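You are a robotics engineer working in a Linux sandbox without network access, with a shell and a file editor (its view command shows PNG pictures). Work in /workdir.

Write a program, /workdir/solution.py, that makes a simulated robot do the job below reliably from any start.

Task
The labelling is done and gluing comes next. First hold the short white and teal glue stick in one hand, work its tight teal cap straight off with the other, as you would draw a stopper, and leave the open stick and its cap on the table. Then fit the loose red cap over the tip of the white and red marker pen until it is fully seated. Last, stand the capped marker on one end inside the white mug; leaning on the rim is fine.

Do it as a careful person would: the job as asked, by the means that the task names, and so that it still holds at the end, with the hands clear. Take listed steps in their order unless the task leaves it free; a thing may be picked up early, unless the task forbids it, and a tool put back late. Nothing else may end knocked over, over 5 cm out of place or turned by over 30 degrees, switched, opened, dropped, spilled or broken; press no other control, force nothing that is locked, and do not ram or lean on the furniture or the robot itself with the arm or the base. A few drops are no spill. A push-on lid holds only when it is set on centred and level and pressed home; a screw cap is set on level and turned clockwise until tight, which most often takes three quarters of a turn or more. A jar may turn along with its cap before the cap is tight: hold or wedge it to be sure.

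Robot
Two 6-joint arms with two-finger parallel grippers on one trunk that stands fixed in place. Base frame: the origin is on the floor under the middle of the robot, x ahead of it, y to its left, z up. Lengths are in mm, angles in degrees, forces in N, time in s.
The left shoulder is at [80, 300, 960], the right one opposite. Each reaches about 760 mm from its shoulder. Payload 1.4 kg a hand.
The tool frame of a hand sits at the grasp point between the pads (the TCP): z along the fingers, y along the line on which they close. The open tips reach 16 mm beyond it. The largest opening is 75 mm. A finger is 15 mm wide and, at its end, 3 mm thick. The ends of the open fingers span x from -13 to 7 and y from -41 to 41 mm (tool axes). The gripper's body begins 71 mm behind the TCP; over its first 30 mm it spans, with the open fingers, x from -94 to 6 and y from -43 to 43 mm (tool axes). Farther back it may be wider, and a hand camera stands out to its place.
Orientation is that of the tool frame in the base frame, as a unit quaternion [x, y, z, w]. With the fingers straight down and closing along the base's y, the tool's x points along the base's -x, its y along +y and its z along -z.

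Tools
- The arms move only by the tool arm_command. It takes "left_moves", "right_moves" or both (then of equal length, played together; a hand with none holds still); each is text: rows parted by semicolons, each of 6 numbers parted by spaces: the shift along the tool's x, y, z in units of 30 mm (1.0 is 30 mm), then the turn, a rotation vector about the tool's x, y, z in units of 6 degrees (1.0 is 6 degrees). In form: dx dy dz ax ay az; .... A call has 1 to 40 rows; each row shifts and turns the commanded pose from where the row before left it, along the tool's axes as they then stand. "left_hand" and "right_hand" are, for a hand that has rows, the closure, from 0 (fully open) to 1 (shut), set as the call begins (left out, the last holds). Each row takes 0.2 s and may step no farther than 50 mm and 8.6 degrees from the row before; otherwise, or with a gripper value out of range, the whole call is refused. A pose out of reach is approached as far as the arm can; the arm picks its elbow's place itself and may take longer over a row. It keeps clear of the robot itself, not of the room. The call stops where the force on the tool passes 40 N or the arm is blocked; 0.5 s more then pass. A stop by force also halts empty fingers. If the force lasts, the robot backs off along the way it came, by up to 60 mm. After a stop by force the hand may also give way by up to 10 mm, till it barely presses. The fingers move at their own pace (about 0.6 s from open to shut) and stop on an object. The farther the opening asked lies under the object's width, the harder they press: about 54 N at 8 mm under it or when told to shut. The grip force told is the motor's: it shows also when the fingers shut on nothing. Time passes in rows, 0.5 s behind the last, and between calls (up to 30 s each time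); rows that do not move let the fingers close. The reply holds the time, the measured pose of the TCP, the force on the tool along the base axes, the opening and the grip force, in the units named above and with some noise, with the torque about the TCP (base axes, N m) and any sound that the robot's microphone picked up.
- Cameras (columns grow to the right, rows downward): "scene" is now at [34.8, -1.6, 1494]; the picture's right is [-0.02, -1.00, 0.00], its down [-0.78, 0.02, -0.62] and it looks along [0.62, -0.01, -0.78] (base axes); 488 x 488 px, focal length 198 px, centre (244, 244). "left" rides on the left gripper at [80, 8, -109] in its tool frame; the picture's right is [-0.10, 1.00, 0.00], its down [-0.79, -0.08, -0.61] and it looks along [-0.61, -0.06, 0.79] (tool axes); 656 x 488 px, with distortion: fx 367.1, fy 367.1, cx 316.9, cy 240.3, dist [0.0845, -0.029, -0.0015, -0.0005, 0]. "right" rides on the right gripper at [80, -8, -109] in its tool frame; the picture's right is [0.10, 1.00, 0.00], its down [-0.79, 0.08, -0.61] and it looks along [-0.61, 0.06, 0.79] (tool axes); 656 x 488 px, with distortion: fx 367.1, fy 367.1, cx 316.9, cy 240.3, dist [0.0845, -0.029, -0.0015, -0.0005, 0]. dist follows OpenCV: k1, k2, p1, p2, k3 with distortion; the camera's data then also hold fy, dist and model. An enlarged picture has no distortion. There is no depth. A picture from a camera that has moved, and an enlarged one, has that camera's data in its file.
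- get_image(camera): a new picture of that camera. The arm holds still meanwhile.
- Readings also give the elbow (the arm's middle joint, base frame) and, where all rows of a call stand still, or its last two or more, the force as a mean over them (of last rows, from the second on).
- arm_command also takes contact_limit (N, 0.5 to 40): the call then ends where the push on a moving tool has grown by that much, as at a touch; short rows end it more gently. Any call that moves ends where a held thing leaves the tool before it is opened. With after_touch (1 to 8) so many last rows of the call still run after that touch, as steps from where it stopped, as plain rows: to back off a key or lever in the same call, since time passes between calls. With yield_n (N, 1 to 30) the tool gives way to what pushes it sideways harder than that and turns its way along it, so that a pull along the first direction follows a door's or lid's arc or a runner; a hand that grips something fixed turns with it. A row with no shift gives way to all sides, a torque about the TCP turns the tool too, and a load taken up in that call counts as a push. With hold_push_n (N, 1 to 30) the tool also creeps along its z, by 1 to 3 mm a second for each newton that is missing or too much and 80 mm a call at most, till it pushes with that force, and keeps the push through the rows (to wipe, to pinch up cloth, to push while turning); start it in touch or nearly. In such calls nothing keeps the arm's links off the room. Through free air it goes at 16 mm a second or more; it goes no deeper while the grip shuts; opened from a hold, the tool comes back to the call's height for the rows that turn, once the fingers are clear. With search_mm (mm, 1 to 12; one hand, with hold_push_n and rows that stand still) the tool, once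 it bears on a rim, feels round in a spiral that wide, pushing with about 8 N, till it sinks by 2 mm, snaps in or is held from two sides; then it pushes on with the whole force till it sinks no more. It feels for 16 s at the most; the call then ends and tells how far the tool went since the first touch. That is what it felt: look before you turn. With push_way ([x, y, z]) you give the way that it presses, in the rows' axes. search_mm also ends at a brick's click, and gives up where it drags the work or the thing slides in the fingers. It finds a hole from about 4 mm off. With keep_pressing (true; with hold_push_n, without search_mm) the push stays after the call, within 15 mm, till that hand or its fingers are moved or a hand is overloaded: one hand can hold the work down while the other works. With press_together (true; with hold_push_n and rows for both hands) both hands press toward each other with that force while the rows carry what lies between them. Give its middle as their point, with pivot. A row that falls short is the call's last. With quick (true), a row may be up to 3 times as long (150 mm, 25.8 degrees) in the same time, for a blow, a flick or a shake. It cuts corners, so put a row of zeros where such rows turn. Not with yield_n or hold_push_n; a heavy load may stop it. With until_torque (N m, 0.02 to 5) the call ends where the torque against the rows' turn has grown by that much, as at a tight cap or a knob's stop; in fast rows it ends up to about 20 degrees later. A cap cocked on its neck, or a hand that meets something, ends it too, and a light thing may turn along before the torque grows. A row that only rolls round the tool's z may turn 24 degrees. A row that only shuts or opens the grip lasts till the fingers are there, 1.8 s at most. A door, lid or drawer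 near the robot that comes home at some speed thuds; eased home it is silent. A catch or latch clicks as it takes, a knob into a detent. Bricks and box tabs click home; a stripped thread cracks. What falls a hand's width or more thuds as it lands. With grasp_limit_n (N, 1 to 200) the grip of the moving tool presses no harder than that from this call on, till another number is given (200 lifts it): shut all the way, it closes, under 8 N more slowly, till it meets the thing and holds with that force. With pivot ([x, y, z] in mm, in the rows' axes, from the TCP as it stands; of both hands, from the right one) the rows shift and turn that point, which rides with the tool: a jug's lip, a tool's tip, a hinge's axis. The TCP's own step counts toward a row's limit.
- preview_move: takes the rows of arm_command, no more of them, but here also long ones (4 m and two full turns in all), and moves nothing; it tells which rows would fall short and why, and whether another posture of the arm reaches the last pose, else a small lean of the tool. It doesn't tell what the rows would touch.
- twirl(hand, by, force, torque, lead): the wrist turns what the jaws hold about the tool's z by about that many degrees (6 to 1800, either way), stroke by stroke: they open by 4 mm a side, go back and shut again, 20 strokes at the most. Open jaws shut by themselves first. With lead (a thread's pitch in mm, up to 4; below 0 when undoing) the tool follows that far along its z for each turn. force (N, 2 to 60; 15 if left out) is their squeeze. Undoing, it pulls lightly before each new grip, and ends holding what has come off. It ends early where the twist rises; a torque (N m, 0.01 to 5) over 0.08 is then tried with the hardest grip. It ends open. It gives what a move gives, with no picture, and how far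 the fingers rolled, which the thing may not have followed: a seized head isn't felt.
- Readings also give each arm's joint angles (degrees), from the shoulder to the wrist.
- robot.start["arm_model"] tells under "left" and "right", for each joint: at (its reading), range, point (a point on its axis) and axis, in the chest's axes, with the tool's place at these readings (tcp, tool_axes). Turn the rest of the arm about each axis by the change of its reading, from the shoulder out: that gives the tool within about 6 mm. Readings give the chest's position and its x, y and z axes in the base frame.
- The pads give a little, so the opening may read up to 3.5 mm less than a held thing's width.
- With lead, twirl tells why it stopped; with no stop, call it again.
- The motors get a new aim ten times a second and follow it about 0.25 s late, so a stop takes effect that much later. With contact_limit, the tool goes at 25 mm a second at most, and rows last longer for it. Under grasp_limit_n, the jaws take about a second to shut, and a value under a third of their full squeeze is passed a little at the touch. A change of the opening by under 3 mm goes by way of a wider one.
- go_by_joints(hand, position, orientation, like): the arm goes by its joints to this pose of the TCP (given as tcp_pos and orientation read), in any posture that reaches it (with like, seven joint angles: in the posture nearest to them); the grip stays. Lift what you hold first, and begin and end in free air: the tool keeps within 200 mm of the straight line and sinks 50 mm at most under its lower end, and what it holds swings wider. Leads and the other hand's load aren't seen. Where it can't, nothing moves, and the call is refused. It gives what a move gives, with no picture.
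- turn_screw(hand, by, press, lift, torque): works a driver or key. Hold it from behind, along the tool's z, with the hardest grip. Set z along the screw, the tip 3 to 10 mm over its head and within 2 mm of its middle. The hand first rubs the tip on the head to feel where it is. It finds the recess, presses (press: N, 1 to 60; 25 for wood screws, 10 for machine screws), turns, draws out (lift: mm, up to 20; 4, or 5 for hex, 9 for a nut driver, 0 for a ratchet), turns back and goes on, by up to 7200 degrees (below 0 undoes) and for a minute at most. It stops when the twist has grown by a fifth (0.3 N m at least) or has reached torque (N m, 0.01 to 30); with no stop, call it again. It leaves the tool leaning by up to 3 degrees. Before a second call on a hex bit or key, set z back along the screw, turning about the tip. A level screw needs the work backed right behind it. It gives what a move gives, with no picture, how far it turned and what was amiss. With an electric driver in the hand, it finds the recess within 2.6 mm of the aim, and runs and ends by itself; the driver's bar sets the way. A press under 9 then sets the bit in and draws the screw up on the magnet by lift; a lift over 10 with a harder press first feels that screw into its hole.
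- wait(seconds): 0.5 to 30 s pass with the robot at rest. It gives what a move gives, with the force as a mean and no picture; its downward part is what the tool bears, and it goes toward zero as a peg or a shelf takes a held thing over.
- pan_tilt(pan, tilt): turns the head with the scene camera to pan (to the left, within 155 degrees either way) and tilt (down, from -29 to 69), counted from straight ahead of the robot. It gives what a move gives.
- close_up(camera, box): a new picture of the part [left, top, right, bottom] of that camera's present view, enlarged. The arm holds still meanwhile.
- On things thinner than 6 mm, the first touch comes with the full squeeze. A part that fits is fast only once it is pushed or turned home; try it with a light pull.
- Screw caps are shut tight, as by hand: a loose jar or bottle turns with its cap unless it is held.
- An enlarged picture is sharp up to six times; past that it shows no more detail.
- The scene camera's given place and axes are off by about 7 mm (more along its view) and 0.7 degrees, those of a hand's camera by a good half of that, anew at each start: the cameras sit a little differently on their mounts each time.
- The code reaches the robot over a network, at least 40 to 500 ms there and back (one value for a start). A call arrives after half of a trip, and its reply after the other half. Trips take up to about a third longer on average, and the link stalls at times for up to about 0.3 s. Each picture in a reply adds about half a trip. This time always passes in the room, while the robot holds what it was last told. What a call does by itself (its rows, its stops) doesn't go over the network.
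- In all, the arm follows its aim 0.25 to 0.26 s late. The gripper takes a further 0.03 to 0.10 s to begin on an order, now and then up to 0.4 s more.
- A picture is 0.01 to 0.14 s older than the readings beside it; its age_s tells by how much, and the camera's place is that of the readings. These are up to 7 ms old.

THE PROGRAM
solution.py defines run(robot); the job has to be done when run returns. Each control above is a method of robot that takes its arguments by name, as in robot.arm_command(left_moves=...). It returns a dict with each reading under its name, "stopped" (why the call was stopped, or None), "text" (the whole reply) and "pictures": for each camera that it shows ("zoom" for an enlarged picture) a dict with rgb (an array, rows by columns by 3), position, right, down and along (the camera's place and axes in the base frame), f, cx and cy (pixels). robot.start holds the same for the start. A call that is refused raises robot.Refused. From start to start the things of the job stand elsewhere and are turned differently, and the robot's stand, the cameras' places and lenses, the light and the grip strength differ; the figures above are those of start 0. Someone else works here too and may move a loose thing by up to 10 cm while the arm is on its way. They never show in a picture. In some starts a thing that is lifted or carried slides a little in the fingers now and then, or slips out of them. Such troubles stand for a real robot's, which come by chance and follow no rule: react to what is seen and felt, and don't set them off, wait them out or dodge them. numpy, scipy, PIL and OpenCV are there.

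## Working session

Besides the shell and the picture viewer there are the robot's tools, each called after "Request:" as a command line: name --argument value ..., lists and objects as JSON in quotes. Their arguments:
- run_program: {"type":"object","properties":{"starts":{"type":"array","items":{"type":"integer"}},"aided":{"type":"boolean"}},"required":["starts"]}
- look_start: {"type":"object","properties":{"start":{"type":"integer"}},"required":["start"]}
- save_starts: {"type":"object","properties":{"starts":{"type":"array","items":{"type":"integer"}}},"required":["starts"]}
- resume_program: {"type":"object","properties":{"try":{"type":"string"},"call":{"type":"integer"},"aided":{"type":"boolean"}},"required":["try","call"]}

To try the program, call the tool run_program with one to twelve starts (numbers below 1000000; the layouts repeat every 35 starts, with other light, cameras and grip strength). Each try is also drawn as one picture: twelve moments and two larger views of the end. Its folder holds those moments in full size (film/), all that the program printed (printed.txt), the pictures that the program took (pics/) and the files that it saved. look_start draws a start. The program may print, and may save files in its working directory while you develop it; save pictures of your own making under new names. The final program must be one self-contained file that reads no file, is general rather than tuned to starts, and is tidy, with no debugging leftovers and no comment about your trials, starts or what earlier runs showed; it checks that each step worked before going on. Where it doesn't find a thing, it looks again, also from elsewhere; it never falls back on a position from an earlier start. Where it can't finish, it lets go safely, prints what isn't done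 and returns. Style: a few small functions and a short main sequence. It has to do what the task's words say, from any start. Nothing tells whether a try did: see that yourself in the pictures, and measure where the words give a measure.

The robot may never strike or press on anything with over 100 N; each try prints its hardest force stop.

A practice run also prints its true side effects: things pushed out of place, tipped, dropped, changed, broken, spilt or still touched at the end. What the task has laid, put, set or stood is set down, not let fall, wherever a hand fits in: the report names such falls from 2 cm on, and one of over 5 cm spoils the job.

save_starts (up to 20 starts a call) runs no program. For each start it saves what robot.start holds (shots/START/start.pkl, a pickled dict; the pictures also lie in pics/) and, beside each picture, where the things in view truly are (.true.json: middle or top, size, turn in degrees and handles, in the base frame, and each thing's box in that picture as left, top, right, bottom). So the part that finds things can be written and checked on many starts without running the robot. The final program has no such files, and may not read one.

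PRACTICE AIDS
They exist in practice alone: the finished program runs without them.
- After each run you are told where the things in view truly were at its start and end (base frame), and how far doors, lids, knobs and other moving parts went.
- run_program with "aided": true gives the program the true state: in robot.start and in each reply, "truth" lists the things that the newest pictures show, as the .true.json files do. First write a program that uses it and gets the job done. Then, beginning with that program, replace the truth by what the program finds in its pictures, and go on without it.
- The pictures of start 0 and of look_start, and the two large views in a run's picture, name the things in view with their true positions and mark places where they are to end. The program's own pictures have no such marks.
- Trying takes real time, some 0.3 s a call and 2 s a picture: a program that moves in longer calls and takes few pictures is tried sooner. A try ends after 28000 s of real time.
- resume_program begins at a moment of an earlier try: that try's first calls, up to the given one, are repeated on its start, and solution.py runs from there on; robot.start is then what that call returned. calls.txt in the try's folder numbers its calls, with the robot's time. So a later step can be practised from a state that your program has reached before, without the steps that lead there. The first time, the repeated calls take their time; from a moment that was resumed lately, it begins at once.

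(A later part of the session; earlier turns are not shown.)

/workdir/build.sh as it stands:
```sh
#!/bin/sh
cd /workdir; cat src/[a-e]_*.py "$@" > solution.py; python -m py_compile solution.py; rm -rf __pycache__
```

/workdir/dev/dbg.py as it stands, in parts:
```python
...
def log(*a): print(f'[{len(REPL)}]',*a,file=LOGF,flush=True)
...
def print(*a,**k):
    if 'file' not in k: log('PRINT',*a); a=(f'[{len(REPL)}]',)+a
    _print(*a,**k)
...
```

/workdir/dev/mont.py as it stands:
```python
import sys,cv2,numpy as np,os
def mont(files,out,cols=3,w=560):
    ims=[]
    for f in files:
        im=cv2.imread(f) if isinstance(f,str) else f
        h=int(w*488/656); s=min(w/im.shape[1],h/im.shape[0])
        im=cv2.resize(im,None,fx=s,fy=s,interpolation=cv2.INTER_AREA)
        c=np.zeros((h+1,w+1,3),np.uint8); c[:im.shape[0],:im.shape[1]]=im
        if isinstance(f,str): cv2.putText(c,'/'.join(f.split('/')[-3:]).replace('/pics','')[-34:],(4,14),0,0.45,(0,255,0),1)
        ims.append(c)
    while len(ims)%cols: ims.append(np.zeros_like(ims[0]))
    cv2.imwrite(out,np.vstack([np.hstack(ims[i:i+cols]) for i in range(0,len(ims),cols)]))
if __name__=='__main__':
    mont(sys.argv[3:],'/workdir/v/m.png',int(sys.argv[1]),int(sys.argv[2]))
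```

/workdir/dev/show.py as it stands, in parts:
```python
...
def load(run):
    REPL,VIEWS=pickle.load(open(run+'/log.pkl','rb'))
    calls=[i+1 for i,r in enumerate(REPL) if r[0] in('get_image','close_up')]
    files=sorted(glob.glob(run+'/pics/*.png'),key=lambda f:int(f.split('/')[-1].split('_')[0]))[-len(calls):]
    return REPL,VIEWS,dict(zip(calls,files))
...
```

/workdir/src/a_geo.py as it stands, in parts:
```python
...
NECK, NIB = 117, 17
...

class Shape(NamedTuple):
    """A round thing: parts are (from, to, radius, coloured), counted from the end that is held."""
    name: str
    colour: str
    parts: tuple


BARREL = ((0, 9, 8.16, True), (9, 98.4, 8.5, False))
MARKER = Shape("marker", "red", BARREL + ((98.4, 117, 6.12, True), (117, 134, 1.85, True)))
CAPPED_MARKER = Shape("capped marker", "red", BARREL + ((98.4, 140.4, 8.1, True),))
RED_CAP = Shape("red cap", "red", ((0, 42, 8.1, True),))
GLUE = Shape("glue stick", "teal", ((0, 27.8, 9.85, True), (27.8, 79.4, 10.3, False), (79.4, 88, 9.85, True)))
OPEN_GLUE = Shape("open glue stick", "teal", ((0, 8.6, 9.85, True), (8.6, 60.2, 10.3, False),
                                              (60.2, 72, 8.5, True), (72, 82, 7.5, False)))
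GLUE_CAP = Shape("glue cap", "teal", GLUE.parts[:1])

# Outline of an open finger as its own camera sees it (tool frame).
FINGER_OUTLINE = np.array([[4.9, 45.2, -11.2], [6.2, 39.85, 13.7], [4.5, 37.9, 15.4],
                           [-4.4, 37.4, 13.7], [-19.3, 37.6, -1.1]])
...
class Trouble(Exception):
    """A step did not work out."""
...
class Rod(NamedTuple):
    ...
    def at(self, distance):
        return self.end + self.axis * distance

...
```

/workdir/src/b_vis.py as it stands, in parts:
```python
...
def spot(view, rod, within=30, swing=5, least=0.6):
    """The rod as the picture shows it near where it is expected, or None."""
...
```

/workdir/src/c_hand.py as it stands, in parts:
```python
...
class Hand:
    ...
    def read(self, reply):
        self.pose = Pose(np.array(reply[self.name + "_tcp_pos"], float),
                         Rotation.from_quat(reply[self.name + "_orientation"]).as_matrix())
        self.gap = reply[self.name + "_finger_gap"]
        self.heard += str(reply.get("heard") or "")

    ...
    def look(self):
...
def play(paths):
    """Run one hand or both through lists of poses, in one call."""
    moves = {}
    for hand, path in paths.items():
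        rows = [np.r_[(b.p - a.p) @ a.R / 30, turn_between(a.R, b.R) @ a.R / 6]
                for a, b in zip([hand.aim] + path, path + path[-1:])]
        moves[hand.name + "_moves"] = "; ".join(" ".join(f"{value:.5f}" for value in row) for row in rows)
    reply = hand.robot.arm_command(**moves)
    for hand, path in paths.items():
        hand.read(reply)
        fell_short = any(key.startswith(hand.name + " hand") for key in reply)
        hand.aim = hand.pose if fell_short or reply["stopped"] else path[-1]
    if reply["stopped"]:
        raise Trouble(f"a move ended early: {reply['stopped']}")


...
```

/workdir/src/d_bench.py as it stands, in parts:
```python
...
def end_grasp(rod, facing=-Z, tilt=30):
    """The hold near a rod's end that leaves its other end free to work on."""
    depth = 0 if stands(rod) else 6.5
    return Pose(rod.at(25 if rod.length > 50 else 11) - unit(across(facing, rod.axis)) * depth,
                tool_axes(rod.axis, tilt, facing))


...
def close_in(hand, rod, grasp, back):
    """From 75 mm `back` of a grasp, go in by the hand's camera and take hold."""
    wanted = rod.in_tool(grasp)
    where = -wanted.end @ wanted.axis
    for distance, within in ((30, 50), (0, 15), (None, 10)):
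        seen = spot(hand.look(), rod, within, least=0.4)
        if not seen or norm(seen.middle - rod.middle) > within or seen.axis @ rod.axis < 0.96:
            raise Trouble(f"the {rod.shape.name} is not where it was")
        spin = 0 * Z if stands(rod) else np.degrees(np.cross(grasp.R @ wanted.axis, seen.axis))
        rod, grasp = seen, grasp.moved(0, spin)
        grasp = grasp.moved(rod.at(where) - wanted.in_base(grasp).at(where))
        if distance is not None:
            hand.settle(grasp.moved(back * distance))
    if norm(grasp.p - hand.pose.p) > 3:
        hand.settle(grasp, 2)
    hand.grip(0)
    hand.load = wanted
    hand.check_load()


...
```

```bash
cd /workdir && head -62 runs/016_start0/trace.txt | cut -c1-200; grep -n -A14 '^\[2[5-9]\]' runs/016_start24/trace.txt | cut -c1-200 | head -24; PYTHONPATH=$PYTHONPATH:dev python dev/show.py runs/016_start0 40 runs/016_start9 45 runs/016_start24 29 32 68 runs/016_start31 41
```

```text
[5]  mv l travel<park<survey at [330.6, 421.1, 946.2] lead [-0.6, -1.1, -6.2] [-0.7, 0.5, -0.2] F [-0.2, -1.1, 1.6] gap 75.0 marg 20
[5]  mv r travel<park<survey at [330.1, -420.4, 942.1] lead [-0.1, 0.4, -2.1] [0.2, 0.2, -0.0] F [-2.0, 0.8, 0.2] gap 75.0 marg 20
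[6]    MUG_RIM [674.    1.6 845. ]
[6]       TRUE mug [667.0, -6.0, 797.0] yaw -126.0 tilt 0 [750.0, 845.0] @ 6
[14]    MUG_RIM [674.    0.9 845. ]
[14]       TRUE mug [667.0, -6.0, 797.0] yaw -126.0 tilt 0 [750.0, 845.0] @ 14
[14]    fit glue stick share 0.96 OK end [ 430.09 -195.62  757.72] axis [-0.004, 1.0, 0.012]
[15]  mv r travel<take<fetch at [430.8, -172.0, 896.5] lead [-0.8, 1.3, 3.5] [0.4, -0.5, -0.2] F [3.7, -1.4, -0.9] gap 45.1 marg 27
[16]  mv r travel<take<fetch at [432.7, -172.0, 842.6] lead [-2.7, 1.3, -3.1] [0.4, 0.9, -0.3] F [0.3, -1.2, 2.0] gap 45.1 marg 27
[18]    fit glue stick share 0.94 OK end [ 430.58 -188.53  754.79] axis [0.006, 1.0, 0.011]
[19]  mv r nudge<settle<close_in at [430.8, -164.2, 791.6] lead [-2.7, 1.8, -3.1] [0.7, 0.8, -0.3] F [-0.4, -0.4, 1.6] gap 45.1 marg 25
[21]    fit glue stick share 0.94 OK end [ 429.71 -186.99  754.76] axis [0.008, 1.0, 0.015]
[22]  mv r nudge<settle<close_in at [430.7, -162.5, 763.2] lead [-3.4, 2.2, -4.7] [0.3, 1.1, -0.1] F [1.8, -0.1, 1.1] gap 45.1 marg 24
[23]  mv r nudge<settle<close_in at [430.7, -162.2, 763.2] lead [-4.2, 2.3, -6.3] [-0.0, 1.3, 0.0] F [-0.2, -2.2, 2.2] gap 45.1 marg 24
[24]  mv r nudge<settle<close_in at [430.5, -162.1, 763.1] lead [-4.8, 2.3, -7.7] [-0.3, 1.2, 0.2] F [-1.2, -1.5, 3.5] gap 45.1 marg 24
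[26]    fit glue stick share 0.91 OK end [ 429.02 -185.92  754.07] axis [0.01, 1.0, 0.017]
[29]    fit glue stick share 0.75 OK end [ 432.27 -185.19  754.65] axis [-0.009, 1.0, 0.01]
[29]    LOAD right glue stick [-24.83   0.64  -5.19] [ 0.86 -0.02  0.51] gap 20.2 held mid [ 431.88 -141.2   755.1 ]
[30]  mv r take<fetch<open_glue at [420.5, -159.9, 809.5] lead [5.2, 0.1, 5.9] [-0.5, -0.9, 0.1] F [-0.2, -1.2, -2.5] gap 20.2 marg 24
[32]    fit glue stick share 0.78 OK end [ 420.76 -183.82  801.21] axis [-0.014, 1.0, 0.005]
[32]    LOAD right glue stick [-24.73   0.67  -5.38] [ 0.86 -0.02  0.52] gap 20.2 held mid [ 420.13 -139.83  801.44]
[32]    MEETING_POSES [array([511.7 , -86.03, 867.99]), array([504.66, -47.  , 863.71])]
[33]  mv r travel<open_glue<attempt at [423.2, -159.2, 893.0] lead [2.5, -0.6, 7.0] [-0.5, -0.9, -0.0] F [-0.2, -0.2, -2.1] gap 20.2 marg 24
[33]  mv l travel<open_glue<attempt at [329.5, 421.4, 945.1] lead [0.5, -1.4, -5.1] [-0.5, 0.1, -0.2] F [-0.5, 0.4, 1.0] gap 45.1 marg 20
[34]  mv r travel<open_glue<attempt at [511.5, -89.2, 900.3] lead [0.2, 3.2, -0.3] [0.4, 0.4, -0.2] F [-10.4, -1.8, -1.6] gap 20.2 marg 10
[34]  mv l travel<open_glue<attempt at [444.9, 73.7, 910.8] lead [-1.7, -0.7, -4.3] [-0.0, 0.3, 0.3] F [-0.4, 0.9, 2.1] gap 45.1 marg 16
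[35]  mv r travel<open_glue<attempt at [512.0, -87.1, 872.7] lead [-0.3, 1.1, -4.7] [0.3, 1.1, -0.3] F [-0.2, 0.2, 0.1] gap 20.2 marg 14
[35]  mv l travel<open_glue<attempt at [444.8, 73.7, 910.7] lead [-1.6, -0.7, -4.2] [-0.0, 0.3, 0.3] F [1.0, 0.7, 2.4] gap 45.1 marg 16
[37]    fit glue stick share 0.70 OK end [ 509.66 -111.12  865.23] axis [0.004, 1.0, -0.012]
[37]    LOAD right glue stick [-24.64  -0.32  -5.57] [ 0.85 -0.01  0.52] gap 20.2 held mid [509.84 -67.12 864.69]
[38]  mv l open_glue<attempt at [442.3, -47.7, 913.7] lead [0.8, -0.4, -2.8] [0.1, 0.5, 0.2] F [-2.3, 2.5, 0.4] gap 45.1 marg 7
[40]    fit glue stick share 0.37 REJECT end [ 512.56 -116.44  862.16] axis [-0.001, 1.0, 0.002]
[40] PRINT Trouble: the glue stick is not where it was
[41]    MEETING_POSES [array([512.33, -86.06, 867.74]), array([504.66, -47.  , 863.71])]
[42]  mv r travel<open_glue<attempt at [509.5, -87.8, 895.0] lead [2.2, 1.8, 5.0] [0.6, -0.3, -0.2] F [-1.6, -0.6, -0.1] gap 20.2 marg 10
[42]  mv l travel<open_glue<attempt at [442.3, -48.0, 913.9] lead [0.8, -0.1, -3.0] [0.1, 0.4, 0.2] F [-2.6, 2.6, 1.0] gap 45.1 marg 7
[43]  mv r travel<open_glue<attempt at [511.2, -87.3, 896.7] lead [1.1, 1.2, 3.3] [0.8, -0.2, 0.2] F [1.4, -0.5, -1.0] gap 20.2 marg 10
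[43]  mv l travel<open_glue<attempt at [444.9, 71.7, 904.5] lead [-1.7, 1.3, 2.0] [-0.1, -0.4, -0.3] F [2.4, -1.9, -2.0] gap 45.1 marg 16
[44]  mv r travel<open_glue<attempt at [512.9, -86.6, 871.2] lead [-0.6, 0.5, -3.5] [0.6, 0.8, -0.1] F [8.2, 0.5, 0.4] gap 20.2 marg 15
[44]  mv l travel<open_glue<attempt at [444.8, 71.7, 904.5] lead [-1.6, 1.3, 2.0] [-0.1, -0.4, -0.3] F [2.2, -1.5, -0.3] gap 45.1 marg 16
[46]    fit glue stick share 0.71 OK end [ 510.16 -110.81  862.53] axis [0.001, 1.0, -0.009]
[46]    LOAD right glue stick [-24.65  -0.31  -5.56] [ 0.85 -0.01  0.52] gap 20.2 held mid [510.22 -66.81 862.14]
[47]  mv l open_glue<attempt at [444.2, -47.1, 912.4] lead [-0.8, -0.7, -4.0] [0.4, 0.4, 0.2] F [-3.3, 2.5, 1.4] gap 45.1 marg 7
[49]    fit glue stick share 0.38 REJECT end [ 513.08 -115.75  859.61] axis [-0.005, 1.0, -0.0]
[49] PRINT Trouble: the glue stick is not where it was
[50]    MEETING_POSES [array([512.3 , -86.05, 867.75]), array([504.66, -47.  , 863.71])]
[51]  mv r travel<open_glue<attempt at [509.6, -88.2, 889.4] lead [2.7, 2.1, 10.6] [0.9, -0.7, 0.1] F [0.2, -0.1, -2.2] gap 20.2 marg 10
[51]  mv l travel<open_glue<attempt at [444.2, -47.3, 912.5] lead [-0.8, -0.5, -4.1] [0.3, 0.4, 0.3] F [-3.3, 2.3, 1.6] gap 45.1 marg 7
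[52]  mv r travel<open_glue<attempt at [511.0, -87.4, 892.7] lead [1.3, 1.3, 7.3] [0.7, -0.2, 0.1] F [-1.2, -0.5, -1.5] gap 20.2 marg 10
[52]  mv l travel<open_glue<attempt at [442.9, 71.8, 900.8] lead [0.3, 1.2, 5.7] [-0.1, -0.9, -0.4] F [2.0, -1.8, -1.5] gap 45.1 marg 16
[53]  mv r travel<open_glue<attempt at [512.3, -87.0, 869.3] lead [0.0, 0.9, -1.5] [0.6, 0.8, 0.2] F [2.4, -0.9, 1.5] gap 20.2 marg 15
[53]  mv l travel<open_glue<attempt at [442.9, 71.9, 900.8] lead [0.3, 1.1, 5.7] [-0.1, -0.9, -0.4] F [2.9, -3.0, -2.3] gap 45.1 marg 16
[55]    fit glue stick share 0.72 OK end [ 510.12 -111.    861.7 ] axis [0.001, 1.0, -0.01]
[55]    LOAD right glue stick [-24.65  -0.11  -5.51] [ 0.85 -0.01  0.52] gap 20.1 held mid [510.18 -67.   861.28]
[56]  mv l open_glue<attempt at [443.9, -46.7, 911.5] lead [-0.5, -1.3, -3.9] [0.5, 0.4, 0.1] F [-3.0, 3.0, 1.9] gap 45.1 marg 7
[58]    fit glue stick share 0.38 REJECT end [ 511.3  -115.97  858.73] axis [-0.0, 1.0, 0.006]
[58] PRINT Trouble: the glue stick is not where it was
[59]    MEETING_POSES [array([512.13, -86.07, 867.81]), array([504.66, -47.  , 863.71])]
[60]  mv r travel<open_glue<attempt at [509.9, -87.3, 891.4] lead [2.4, 1.2, 8.6] [0.7, -0.6, 0.0] F [7.2, 1.0, -1.3] gap 20.1 marg 10
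[60]  mv l travel<open_glue<attempt at [443.9, -47.0, 911.7] lead [-0.5, -1.0, -4.1] [0.4, 0.4, 0.3] F [-2.6, 2.8, 1.2] gap 45.1 marg 7
[61]  mv r travel<open_glue<attempt at [510.3, -86.9, 892.8] lead [1.8, 0.8, 7.2] [0.8, -0.4, 0.0] F [2.2, -1.0, -1.0] gap 20.1 marg 10
[61]  mv l travel<open_glue<attempt at [443.4, 72.3, 900.6] lead [-0.2, 0.7, 5.9] [-0.1, -0.9, -0.4] F [3.1, -1.8, -1.9] gap 45.1 marg 16
19:[26]    fit glue stick share 0.95 OK end [379.88 -89.07 760.49] axis [-0.003, 0.999, 0.046]
20:[29]    fit glue stick share 0.76 OK end [379.26 -88.75 760.68] axis [0.003, 0.999, 0.046]
21:[29]    LOAD right glue stick [-26.55  -0.12  -6.27] [0.87 0.01 0.5 ] gap 20.0 held mid [379.41 -44.8  762.69]
22-[30]  mv r take<fetch<open_glue at [372.8, -66.0, 819.1] lead [4.3, 0.2, 6.9] [0.3, -1.1, -0.1] F [0.3, 0.1, -3.1] gap 0.0 marg 6
23-[32] PRINT Trouble: the right hand does not hold the glue stick
24-[36]  mv l travel<park<survey at [330.6, 420.6, 937.2] lead [-0.6, -0.6, 2.8] [-0.2, -0.2, -0.2] F [0.5, 0.4, -0.6] gap 45.1 marg 20
25-[36]  mv r travel<park<survey at [374.1, -65.2, 893.8] lead [3.0, -0.6, 6.2] [0.1, -0.6, -0.1] F [0.0, 0.1, -2.4] gap 45.1 marg 6
26-[37]  mv l travel<park<survey at [330.6, 420.5, 937.2] lead [-0.6, -0.5, 2.8] [-0.2, -0.2, -0.2] F [0.4, 0.8, -0.1] gap 45.1 marg 20
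27-[37]  mv r travel<park<survey at [331.8, -417.6, 938.5] lead [-1.8, -2.4, 1.5] [-0.3, -0.2, 0.1] F [4.0, -0.2, 0.9] gap 45.1 marg 20
28-[38]    MUG_RIM [722.2 113.3 845. ]
29-[38]       TRUE marker pen cap [460.0, 90.0, 771.0] yaw -90.0 tilt 0 [750.0, 792.0] @ 38
30-[38]       TRUE mug [729.0, 100.0, 797.0] yaw -25.0 tilt 0 [750.0, 845.0] @ 38
31-[38]    fit glue stick share 0.86 OK end [464.61 -82.47 758.11] axis [-0.116, 0.993, 0.009]
32-[39]  mv r travel<take<fetch at [464.1, -58.1, 901.8] lead [-2.4, 0.4, -1.8] [0.2, 0.7, 0.1] F [1.5, 0.3, 0.8] gap 45.1 marg 10
33-[40]  mv r travel<take<fetch at [464.3, -58.4, 843.9] lead [-2.6, 0.7, -4.1] [0.1, 0.9, 0.1] F [0.5, 0.4, 1.5] gap 45.1 marg 10
34-[42]    fit glue stick share 0.97 OK end [453.22 -82.98 762.47] axis [-0.072, 0.997, 0.025]
35-[43]  mv r nudge<settle<close_in at [453.0, -59.0, 799.9] lead [-4.0, 1.5, -4.3] [0.1, 1.0, 0.2] F [1.1, -0.6, 1.9] gap 45.1 marg 6
```

View /workdir/v/m.png

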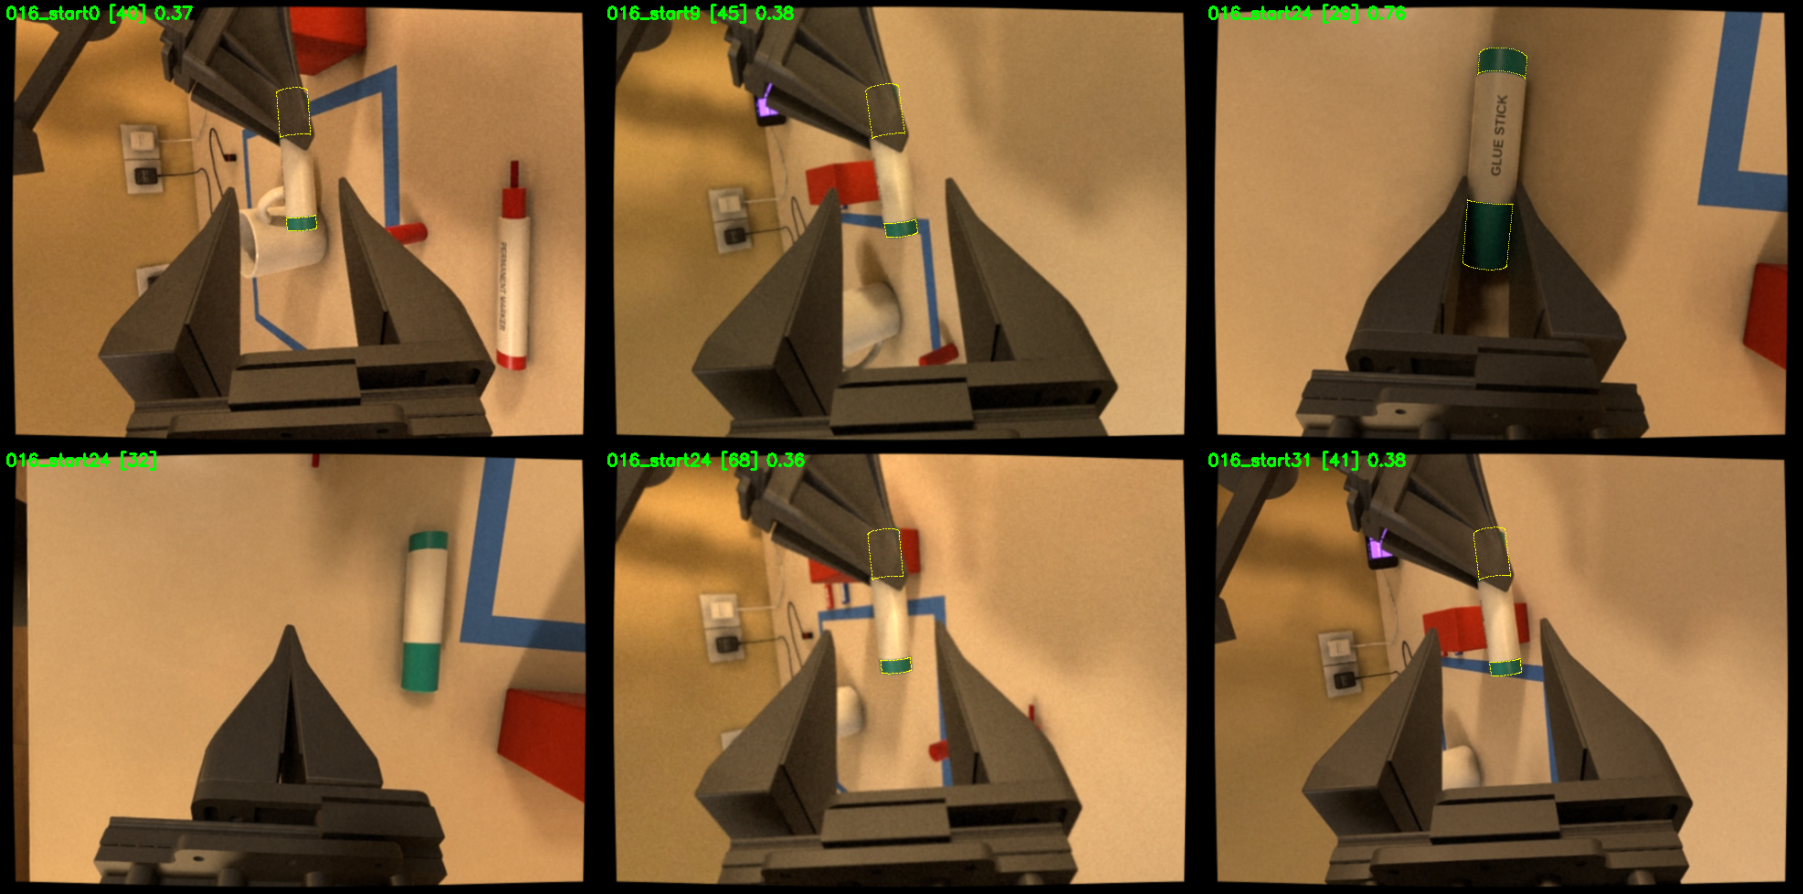

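```bash
cd /workdir; grep -E 'LOAD|EXTRA|fit' runs/016_start24/trace.txt | cut -c1-170 | sed -n 5,22p; python - <<'EOF'
import pickle
R,V=pickle.load(open('/workdir/runs/016_start24/log.pkl','rb'))
print(R[29][2]['text'][:900]); 
for i,r in enumerate(R):
    for t in r[2].get('truth',[]):
        if t['name']=='glue stick' and r[0] in('get_image','close_up'): print(i+1,t['centre'],t['yaw'],t['tilt'],end=' | ')
EOF
```

```text
[29]    fit glue stick share 0.76 OK end [379.26 -88.75 760.68] axis [0.003, 0.999, 0.046]
[29]    LOAD right glue stick [-26.55  -0.12  -6.27] [0.87 0.01 0.5 ] gap 20.0 held mid [379.41 -44.8  762.69]
[38]    fit glue stick share 0.86 OK end [464.61 -82.47 758.11] axis [-0.116, 0.993, 0.009]
[42]    fit glue stick share 0.97 OK end [453.22 -82.98 762.47] axis [-0.072, 0.997, 0.025]
[47]    fit glue stick share 0.96 OK end [453.76 -83.32 762.45] axis [-0.074, 0.997, 0.028]
[52]    fit glue stick share 0.94 OK end [454.1  -84.55 760.11] axis [-0.071, 0.996, 0.055]
[57]    fit glue stick share 0.59 OK end [454.19 -84.3  760.22] axis [0.01, 0.999, 0.052]
[57]    LOAD right glue stick [-26.07   2.62  -6.17] [ 0.86 -0.02  0.51] gap 20.2 held mid [454.63 -40.37 762.52]
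[60]    fit glue stick share 0.73 OK end [442.49 -87.86 805.01] axis [0.041, 0.999, 0.023]
[60]    LOAD right glue stick [-25.41   0.01  -7.43] [0.85 0.01 0.52] gap 20.2 held mid [444.28 -43.91 806.02]
[65]    fit glue stick share 0.70 OK end [410.38 -90.35 863.02] axis [0.008, 1.0, -0.002]
[65]    LOAD right glue stick [-25.53  -0.36  -7.17] [0.86 0.01 0.52] gap 20.0 held mid [410.75 -46.35 862.92]
[68]    fit glue stick share 0.36 REJECT end [410.95 -96.35 861.46] axis [0.018, 1.0, -0.018]
[74]    fit glue stick share 0.73 OK end [412.12 -90.18 860.94] axis [-0.009, 1.0, -0.015]
[74]    LOAD right glue stick [-26.38   0.45  -5.62] [ 0.85 -0.    0.53] gap 20.0 held mid [411.74 -46.19 860.29]
[77]    fit glue stick share 0.37 REJECT end [412.07 -96.11 861.58] axis [-0.007, 0.999, -0.044]
[83]    fit glue stick share 0.73 OK end [ 411.84 -108.78  867.09] axis [-0.004, 0.999, -0.039]
[83]    LOAD right glue stick [-25.12   0.03  -8.  ] [0.83 0.   0.56] gap 20.0 held mid [411.67 -64.81 865.37]
clock: 47.3
left_tcp_pos: [330.6, 420.5, 937.1]
left_orientation: [-0.002, 1.0, 0.002, -0.003]
left_wrist_force: [1.2, 0.3, -0.2]
left_wrist_torque: [0.02, -0.05, -0.01]
left_finger_gap: 45.1
left_gripper_force: 0.0
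left_joint angles: [-20.9, 15.0, 0.0, 97.4, 67.8, 90.3, -20.7]
left_elbow: [142.0, 330.9, 1215.0]
right_tcp_pos: [372.8, -66.0, 819.1]
right_orientation: [0.681, 0.678, 0.186, -0.204]
right_wrist_force: [0.3, 0.1, -3.1]
right_wrist_torque: [-0.02, 0.01, -0.02]
right_finger_gap: 0.0
right_gripper_force: 39.7
right_joint angles: [18.9, 28.7, 0.0, 121.2, 20.1, 59.4, 111.9]
right_elbow: [198.9, -252.0, 1192.0]
right joints allow a turn about the tool's z of: [0.0, -240.0]
chest position: [0.1, 0.1, 959.9]
chest axes: [[1.0, 0.0, 0.0], [0.0, 1.0, 0.0], [0.0, 0.0, 1.0]]
head pan, tilt: [-0.1, 55.0]
4 [380.0, -41.0, 760.0] 0.0 90 | 7 [380.0, -41.0, 760.0] 0.0 90 | 9 [380.0, -41.0, 760.0] 0.0 90 | 12 [380.0, -41.0, 760.0] 0.0 90 | 15 [380.0, -41.0, 760.0] 0.0 90 | 19 [380.0, -41.0, 760.0] 0.0 90 | 22 [380.0, -41.0, 760.0] 0.0 90 | 26 [380.0, -41.0, 760.0] 0.0 90 | 29 [380.0, -41.0, 761.0] 0.0 90 | 32 [451.0, -37.0, 761.0] 4.0 90 | 38 [451.0, -37.0, 761.0] 4.0 90 | 42 [451.0, -37.0, 761.0] 4.0 90 | 47 [451.0, -37.0, 761.0] 4.0 90 | 52 [451.0, -37.0, 761.0] 4.0 90 | 57 [454.0, -36.0, 761.0] -3.0 90 | 60 [444.0, -40.0, 803.0] -4.0 89 | 65 [411.0, -44.0, 860.0] -8.0 88 | 68 [411.0, -44.0, 859.0] -8.0 88 | 74 [412.0, -43.0, 858.0] -14.0 85 | 77 [412.0, -43.0, 858.0] -14.0 85 | 83 [411.0, -61.0, 862.0] -13.0 86 | 86 [411.0, -61.0, 862.0] -13.0 86 | 
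```

```bash
cd /workdir && cat > dev/ed.py <<'EOF'
import glob
def sub(a,b,n=1):
    hits=[f for f in sorted(glob.glob('/workdir/src/*.py'))+['/workdir/dev/dbg.py'] if a in open(f).read()]
    assert len(hits)==1,(hits,a[:70])
    s=open(hits[0]).read(); assert n is None or s.count(a)==n,(s.count(a),a[:70])
    open(hits[0],'w').write(s.replace(a,b))
def block(start,stop,new):
    hits=[f for f in sorted(glob.glob('/workdir/src/*.py')) if start in open(f).read()]
    assert len(hits)==1,(hits,start)
    s=open(hits[0]).read(); a=s.index(start); b=s.index(stop,a+1) if stop else len(s)
    open(hits[0],'w').write(s[:a]+new+s[b:])
EOF
PYTHONPATH=$PYTHONPATH:dev python - <<'EOF'
from ed import *
block('class Shape','# Outline of an open','''class Shape(NamedTuple):
    """A round thing. Its place for the fingers and its parts (from, to, radius, coloured) count from one end."""
    name: str
    colour: str
    hold: float
    parts: tuple


BARREL = ((0, 9, 8.16, True), (9, 98.4, 8.5, False))
MARKER = Shape("marker", "red", 25, BARREL + ((98.4, NECK, 6.12, True), (NECK, NECK + NIB, 1.85, True)))
CAPPED_MARKER = Shape("capped marker", "red", 25, BARREL + ((98.4, 140.4, 8.1, True),))
RED_CAP = Shape("red cap", "red", 11, ((0, 42, 8.1, True),))
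GLUE_CAP = Shape("glue cap", "teal", 11, ((0, 27.8, 9.85, True),))
GLUE = Shape("glue stick", "teal", 11, GLUE_CAP.parts + ((27.8, 79.4, 10.3, False), (79.4, 88, 9.85, True)))
OPEN_GLUE = Shape("open glue stick", "teal", 25, ((0, 8.6, 9.85, True), (8.6, 60.2, 10.3, False),
                                                  (60.2, 72, 8.5, True), (72, 82, 7.5, False)))

''')
sub("rod.at(25 if rod.length > 50 else 11)","rod.at(rod.shape.hold)")
sub("seen = spot(hand.look(), rod, within, least=0.4)","seen = spot(hand.look(), rod, within, least=0.3)")
sub('''    if reply["stopped"]:
        raise''','''    for hand in paths:
        if hand.load and hand.gap < 5:
            raise Trouble(f"the {hand.load.shape.name} slipped out of the {hand.name} hand")
    if reply["stopped"]:
        raise''')
EOF
./build.sh dev/dbg.py
```

```text
(no output)
```

Request:
run_program --starts '[0,9,24]' --aided true

```text
start 0: the program ran to its end; ended at 257 s after 217 calls; force stops 0; side effects: marker is still touched; marker/cap is still touched; picture: runs/017_start0/film.png
truly, at the start (base frame, mm): glue stick middle [430.0, -141.0, 760.0], turned 0.0 degrees; marker pen middle [431.0, 3.0, 758.0], turned 0.0 degrees; mug middle [667.0, -6.0, 797.0], turned -126.0 degrees; rechargeable cell middle [579.0, 310.0, 760.0], turned -90.0 degrees; rechargeable cell middle [613.0, 310.0, 760.0], turned 90.0 degrees; left robot wheel middle [570.0, -594.0, 779.0], turned to -0.0 degrees (shut 0.0, open 360.0); cell tray middle [630.0, 310.0, 755.0], turned -90.0 degrees; glue stick cap middle [430.0, -174.0, 760.0], turned 0.0 degrees; rechargeable cell middle [647.0, 310.0, 760.0], turned -90.0 degrees; wheeled robot middle [590.0, -647.0, 814.0], turned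 -140.0 degrees
truly, at the end (base frame, mm): glue stick middle [370.0, 133.0, 761.0], turned 177.0 degrees; marker pen middle [458.0, -76.0, 871.0], turned 1.0 degrees; mug middle [667.0, -6.0, 797.0], turned -126.0 degrees; marker pen cap middle [460.0, -391.0, 923.0], turned -123.0 degrees; glue stick cap middle [389.0, -145.0, 760.0], turned 0.0 degrees; obstacle block middle [610.0, -202.0, 795.0], turned 0.0 degrees; left robot wheel middle [570.0, -594.0, 779.0], turned to -0.0 degrees (shut 0.0, open 360.0); wheeled robot middle [590.0, -647.0, 814.0], turned -140.0 degrees; blue usb stick middle [748.0, -186.0, 754.0], turned -174.0 degrees; red usb stick middle [808.0, -181.0, 754.0], turned -174.0 degrees; cell tray middle [630.0, 310.0, 755.0], turned -90.0 degrees
truly, parts that move: left robot wheel turns from 0 (shut) to 360 (open) degrees: -0 at the start, -0 to -0 on the way, -0 at the end; scale tare button slides from 0 (shut) to 2 (open) mm: -0 at the start, -0 to -0 on the way, -0 at the end; test button slides from 0 (shut) to 2 (open) mm: -0 at the start, -0 to -0 on the way, -0 at the end
[177] Trouble: the marker's tip and its cap are not both in sight
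[190] Trouble: the marker's tip and its cap are not both in sight
[203] Trouble: the marker's tip and its cap are not both in sight
[217] Trouble: the marker's tip and its cap are not both in sight
[217] Not done: cap the marker; stand the marker in the mug

start 9: the program ran to its end; ended at 314 s after 264 calls; force stops 0; side effects: marker is still touched; marker/cap is still touched; picture: runs/017_start9/film.png
truly, at the start (base frame, mm): glue stick middle [480.0, 9.0, 760.0], turned 0.0 degrees; marker pen middle [481.0, 153.0, 758.0], turned 0.0 degrees; mug middle [697.0, 148.0, 797.0], turned 89.0 degrees; glue stick cap middle [480.0, -24.0, 760.0], turned 0.0 degrees; wheeled robot middle [640.0, -497.0, 814.0], turned -140.0 degrees; obstacle block middle [660.0, -52.0, 795.0], turned 0.0 degrees; marker pen cap middle [560.0, 140.0, 771.0], turned -90.0 degrees
truly, at the end (base frame, mm): glue stick middle [404.0, 97.0, 760.0], turned -1.0 degrees; marker pen middle [480.0, -81.0, 885.0], turned -3.0 degrees; mug middle [697.0, 148.0, 797.0], turned 89.0 degrees; marker pen cap middle [462.0, -391.0, 922.0], turned -148.0 degrees; glue stick cap middle [404.0, -141.0, 761.0], turned 1.0 degrees; obstacle block middle [660.0, -52.0, 795.0], turned 0.0 degrees; left robot wheel middle [621.0, -444.0, 779.0], turned to -0.0 degrees (shut 0.0, open 360.0); robot power switch middle [656.0, -507.0, 846.0], slid to 7.0 (shut 0.0, open 7.0); wheeled robot middle [640.0, -497.0, 814.0], turned -140.0 degrees; blue usb stick middle [799.0, -36.0, 754.0], turned -174.0 degrees; red usb stick middle [859.0, -31.0, 754.0], turned -174.0 degrees
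truly, parts that move: scale tare button slides from 0 (shut) to 2 (open) mm: -0 at the start, -0 to -0 on the way, -0 at the end; left robot wheel turns from 0 (shut) to 360 (open) degrees: -0 at the start, -0 to -0 on the way, -0 at the end; robot power switch slides from 0 (shut) to 7 (open) mm: 7 at the start, 7 to 7 on the way, 7 at the end
[224] Trouble: the marker's tip and its cap are not both in sight
[237] Trouble: the marker's tip and its cap are not both in sight
[250] Trouble: the marker's tip and its cap are not both in sight
[264] Trouble: the marker's tip and its cap are not both in sight
[264] Not done: cap the marker; stand the marker in the mug

start 24: the program ran to its end; ended at 322 s after 206 calls; force stops 0; side effects: glue stick was pushed out of place; picture: runs/017_start24/film.png
truly, at the start (base frame, mm): glue stick middle [380.0, -41.0, 760.0], turned 0.0 degrees; marker pen middle [381.0, 103.0, 758.0], turned 0.0 degrees; mug middle [729.0, 100.0, 797.0], turned -25.0 degrees; rechargeable cell middle [529.0, 410.0, 760.0], turned -90.0 degrees; marker pen cap middle [460.0, 90.0, 771.0], turned -90.0 degrees; cell tray middle [580.0, 410.0, 755.0], turned -90.0 degrees; left robot wheel middle [521.0, -494.0, 779.0], turned to -0.0 degrees (shut 0.0, open 360.0); glue stick cap middle [380.0, -74.0, 760.0], turned 0.0 degrees; obstacle block middle [560.0, -102.0, 795.0], turned 0.0 degrees; rechargeable cell middle [631.0, 410.0, 760.0], turned 90.0 degrees; wheeled robot middle [540.0, -547.0, 814.0], turned -140.0 degrees; scale tare button middle [519.0, 560.0, 769.0], slid to -0.0 (shut 0.0, open 2.0); blue usb stick middle [699.0, -86.0, 754.0], turned -174.0 degrees; scale middle [605.0, 615.0, 759.0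], turned -90.0 degrees; cell tester middle [768.0, 395.0, 764.0], turned -84.0 degrees; red usb stick middle [759.0, -81.0, 754.0], turned -174.0 degrees
truly, at the end (base frame, mm): glue stick middle [371.0, -94.0, 761.0], turned -38.0 degrees; marker pen middle [381.0, 103.0, 758.0], turned 0.0 degrees; mug middle [729.0, 100.0, 797.0], turned -25.0 degrees; marker pen cap middle [460.0, 90.0, 771.0], turned -90.0 degrees; obstacle block middle [560.0, -102.0, 795.0], turned 0.0 degrees; glue stick cap middle [445.0, -181.0, 761.0], turned 0.0 degrees; blue usb stick middle [699.0, -86.0, 754.0], turned -174.0 degrees; red usb stick middle [759.0, -81.0, 754.0], turned -174.0 degrees
truly, parts that move: left robot wheel turns from 0 (shut) to 360 (open) degrees: -0 at the start, -0 to -0 on the way, -0 at the end; scale tare button slides from 0 (shut) to 2 (open) mm: -0 at the start, -0 to -0 on the way, -0 at the end
[134] Trouble: the right hand does not hold the red cap
[158] Trouble: the right hand does not hold the red cap
[182] Trouble: the right hand does not hold the red cap
[206] Trouble: the right hand does not hold the red cap
[206] Not done: cap the marker; stand the marker in the mug
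```

```bash
cd /workdir; tail -qn1 runs/017*/trace.txt
```

```text
[217] real 464 s
[206] real 465 s
[264] real 554 s
```

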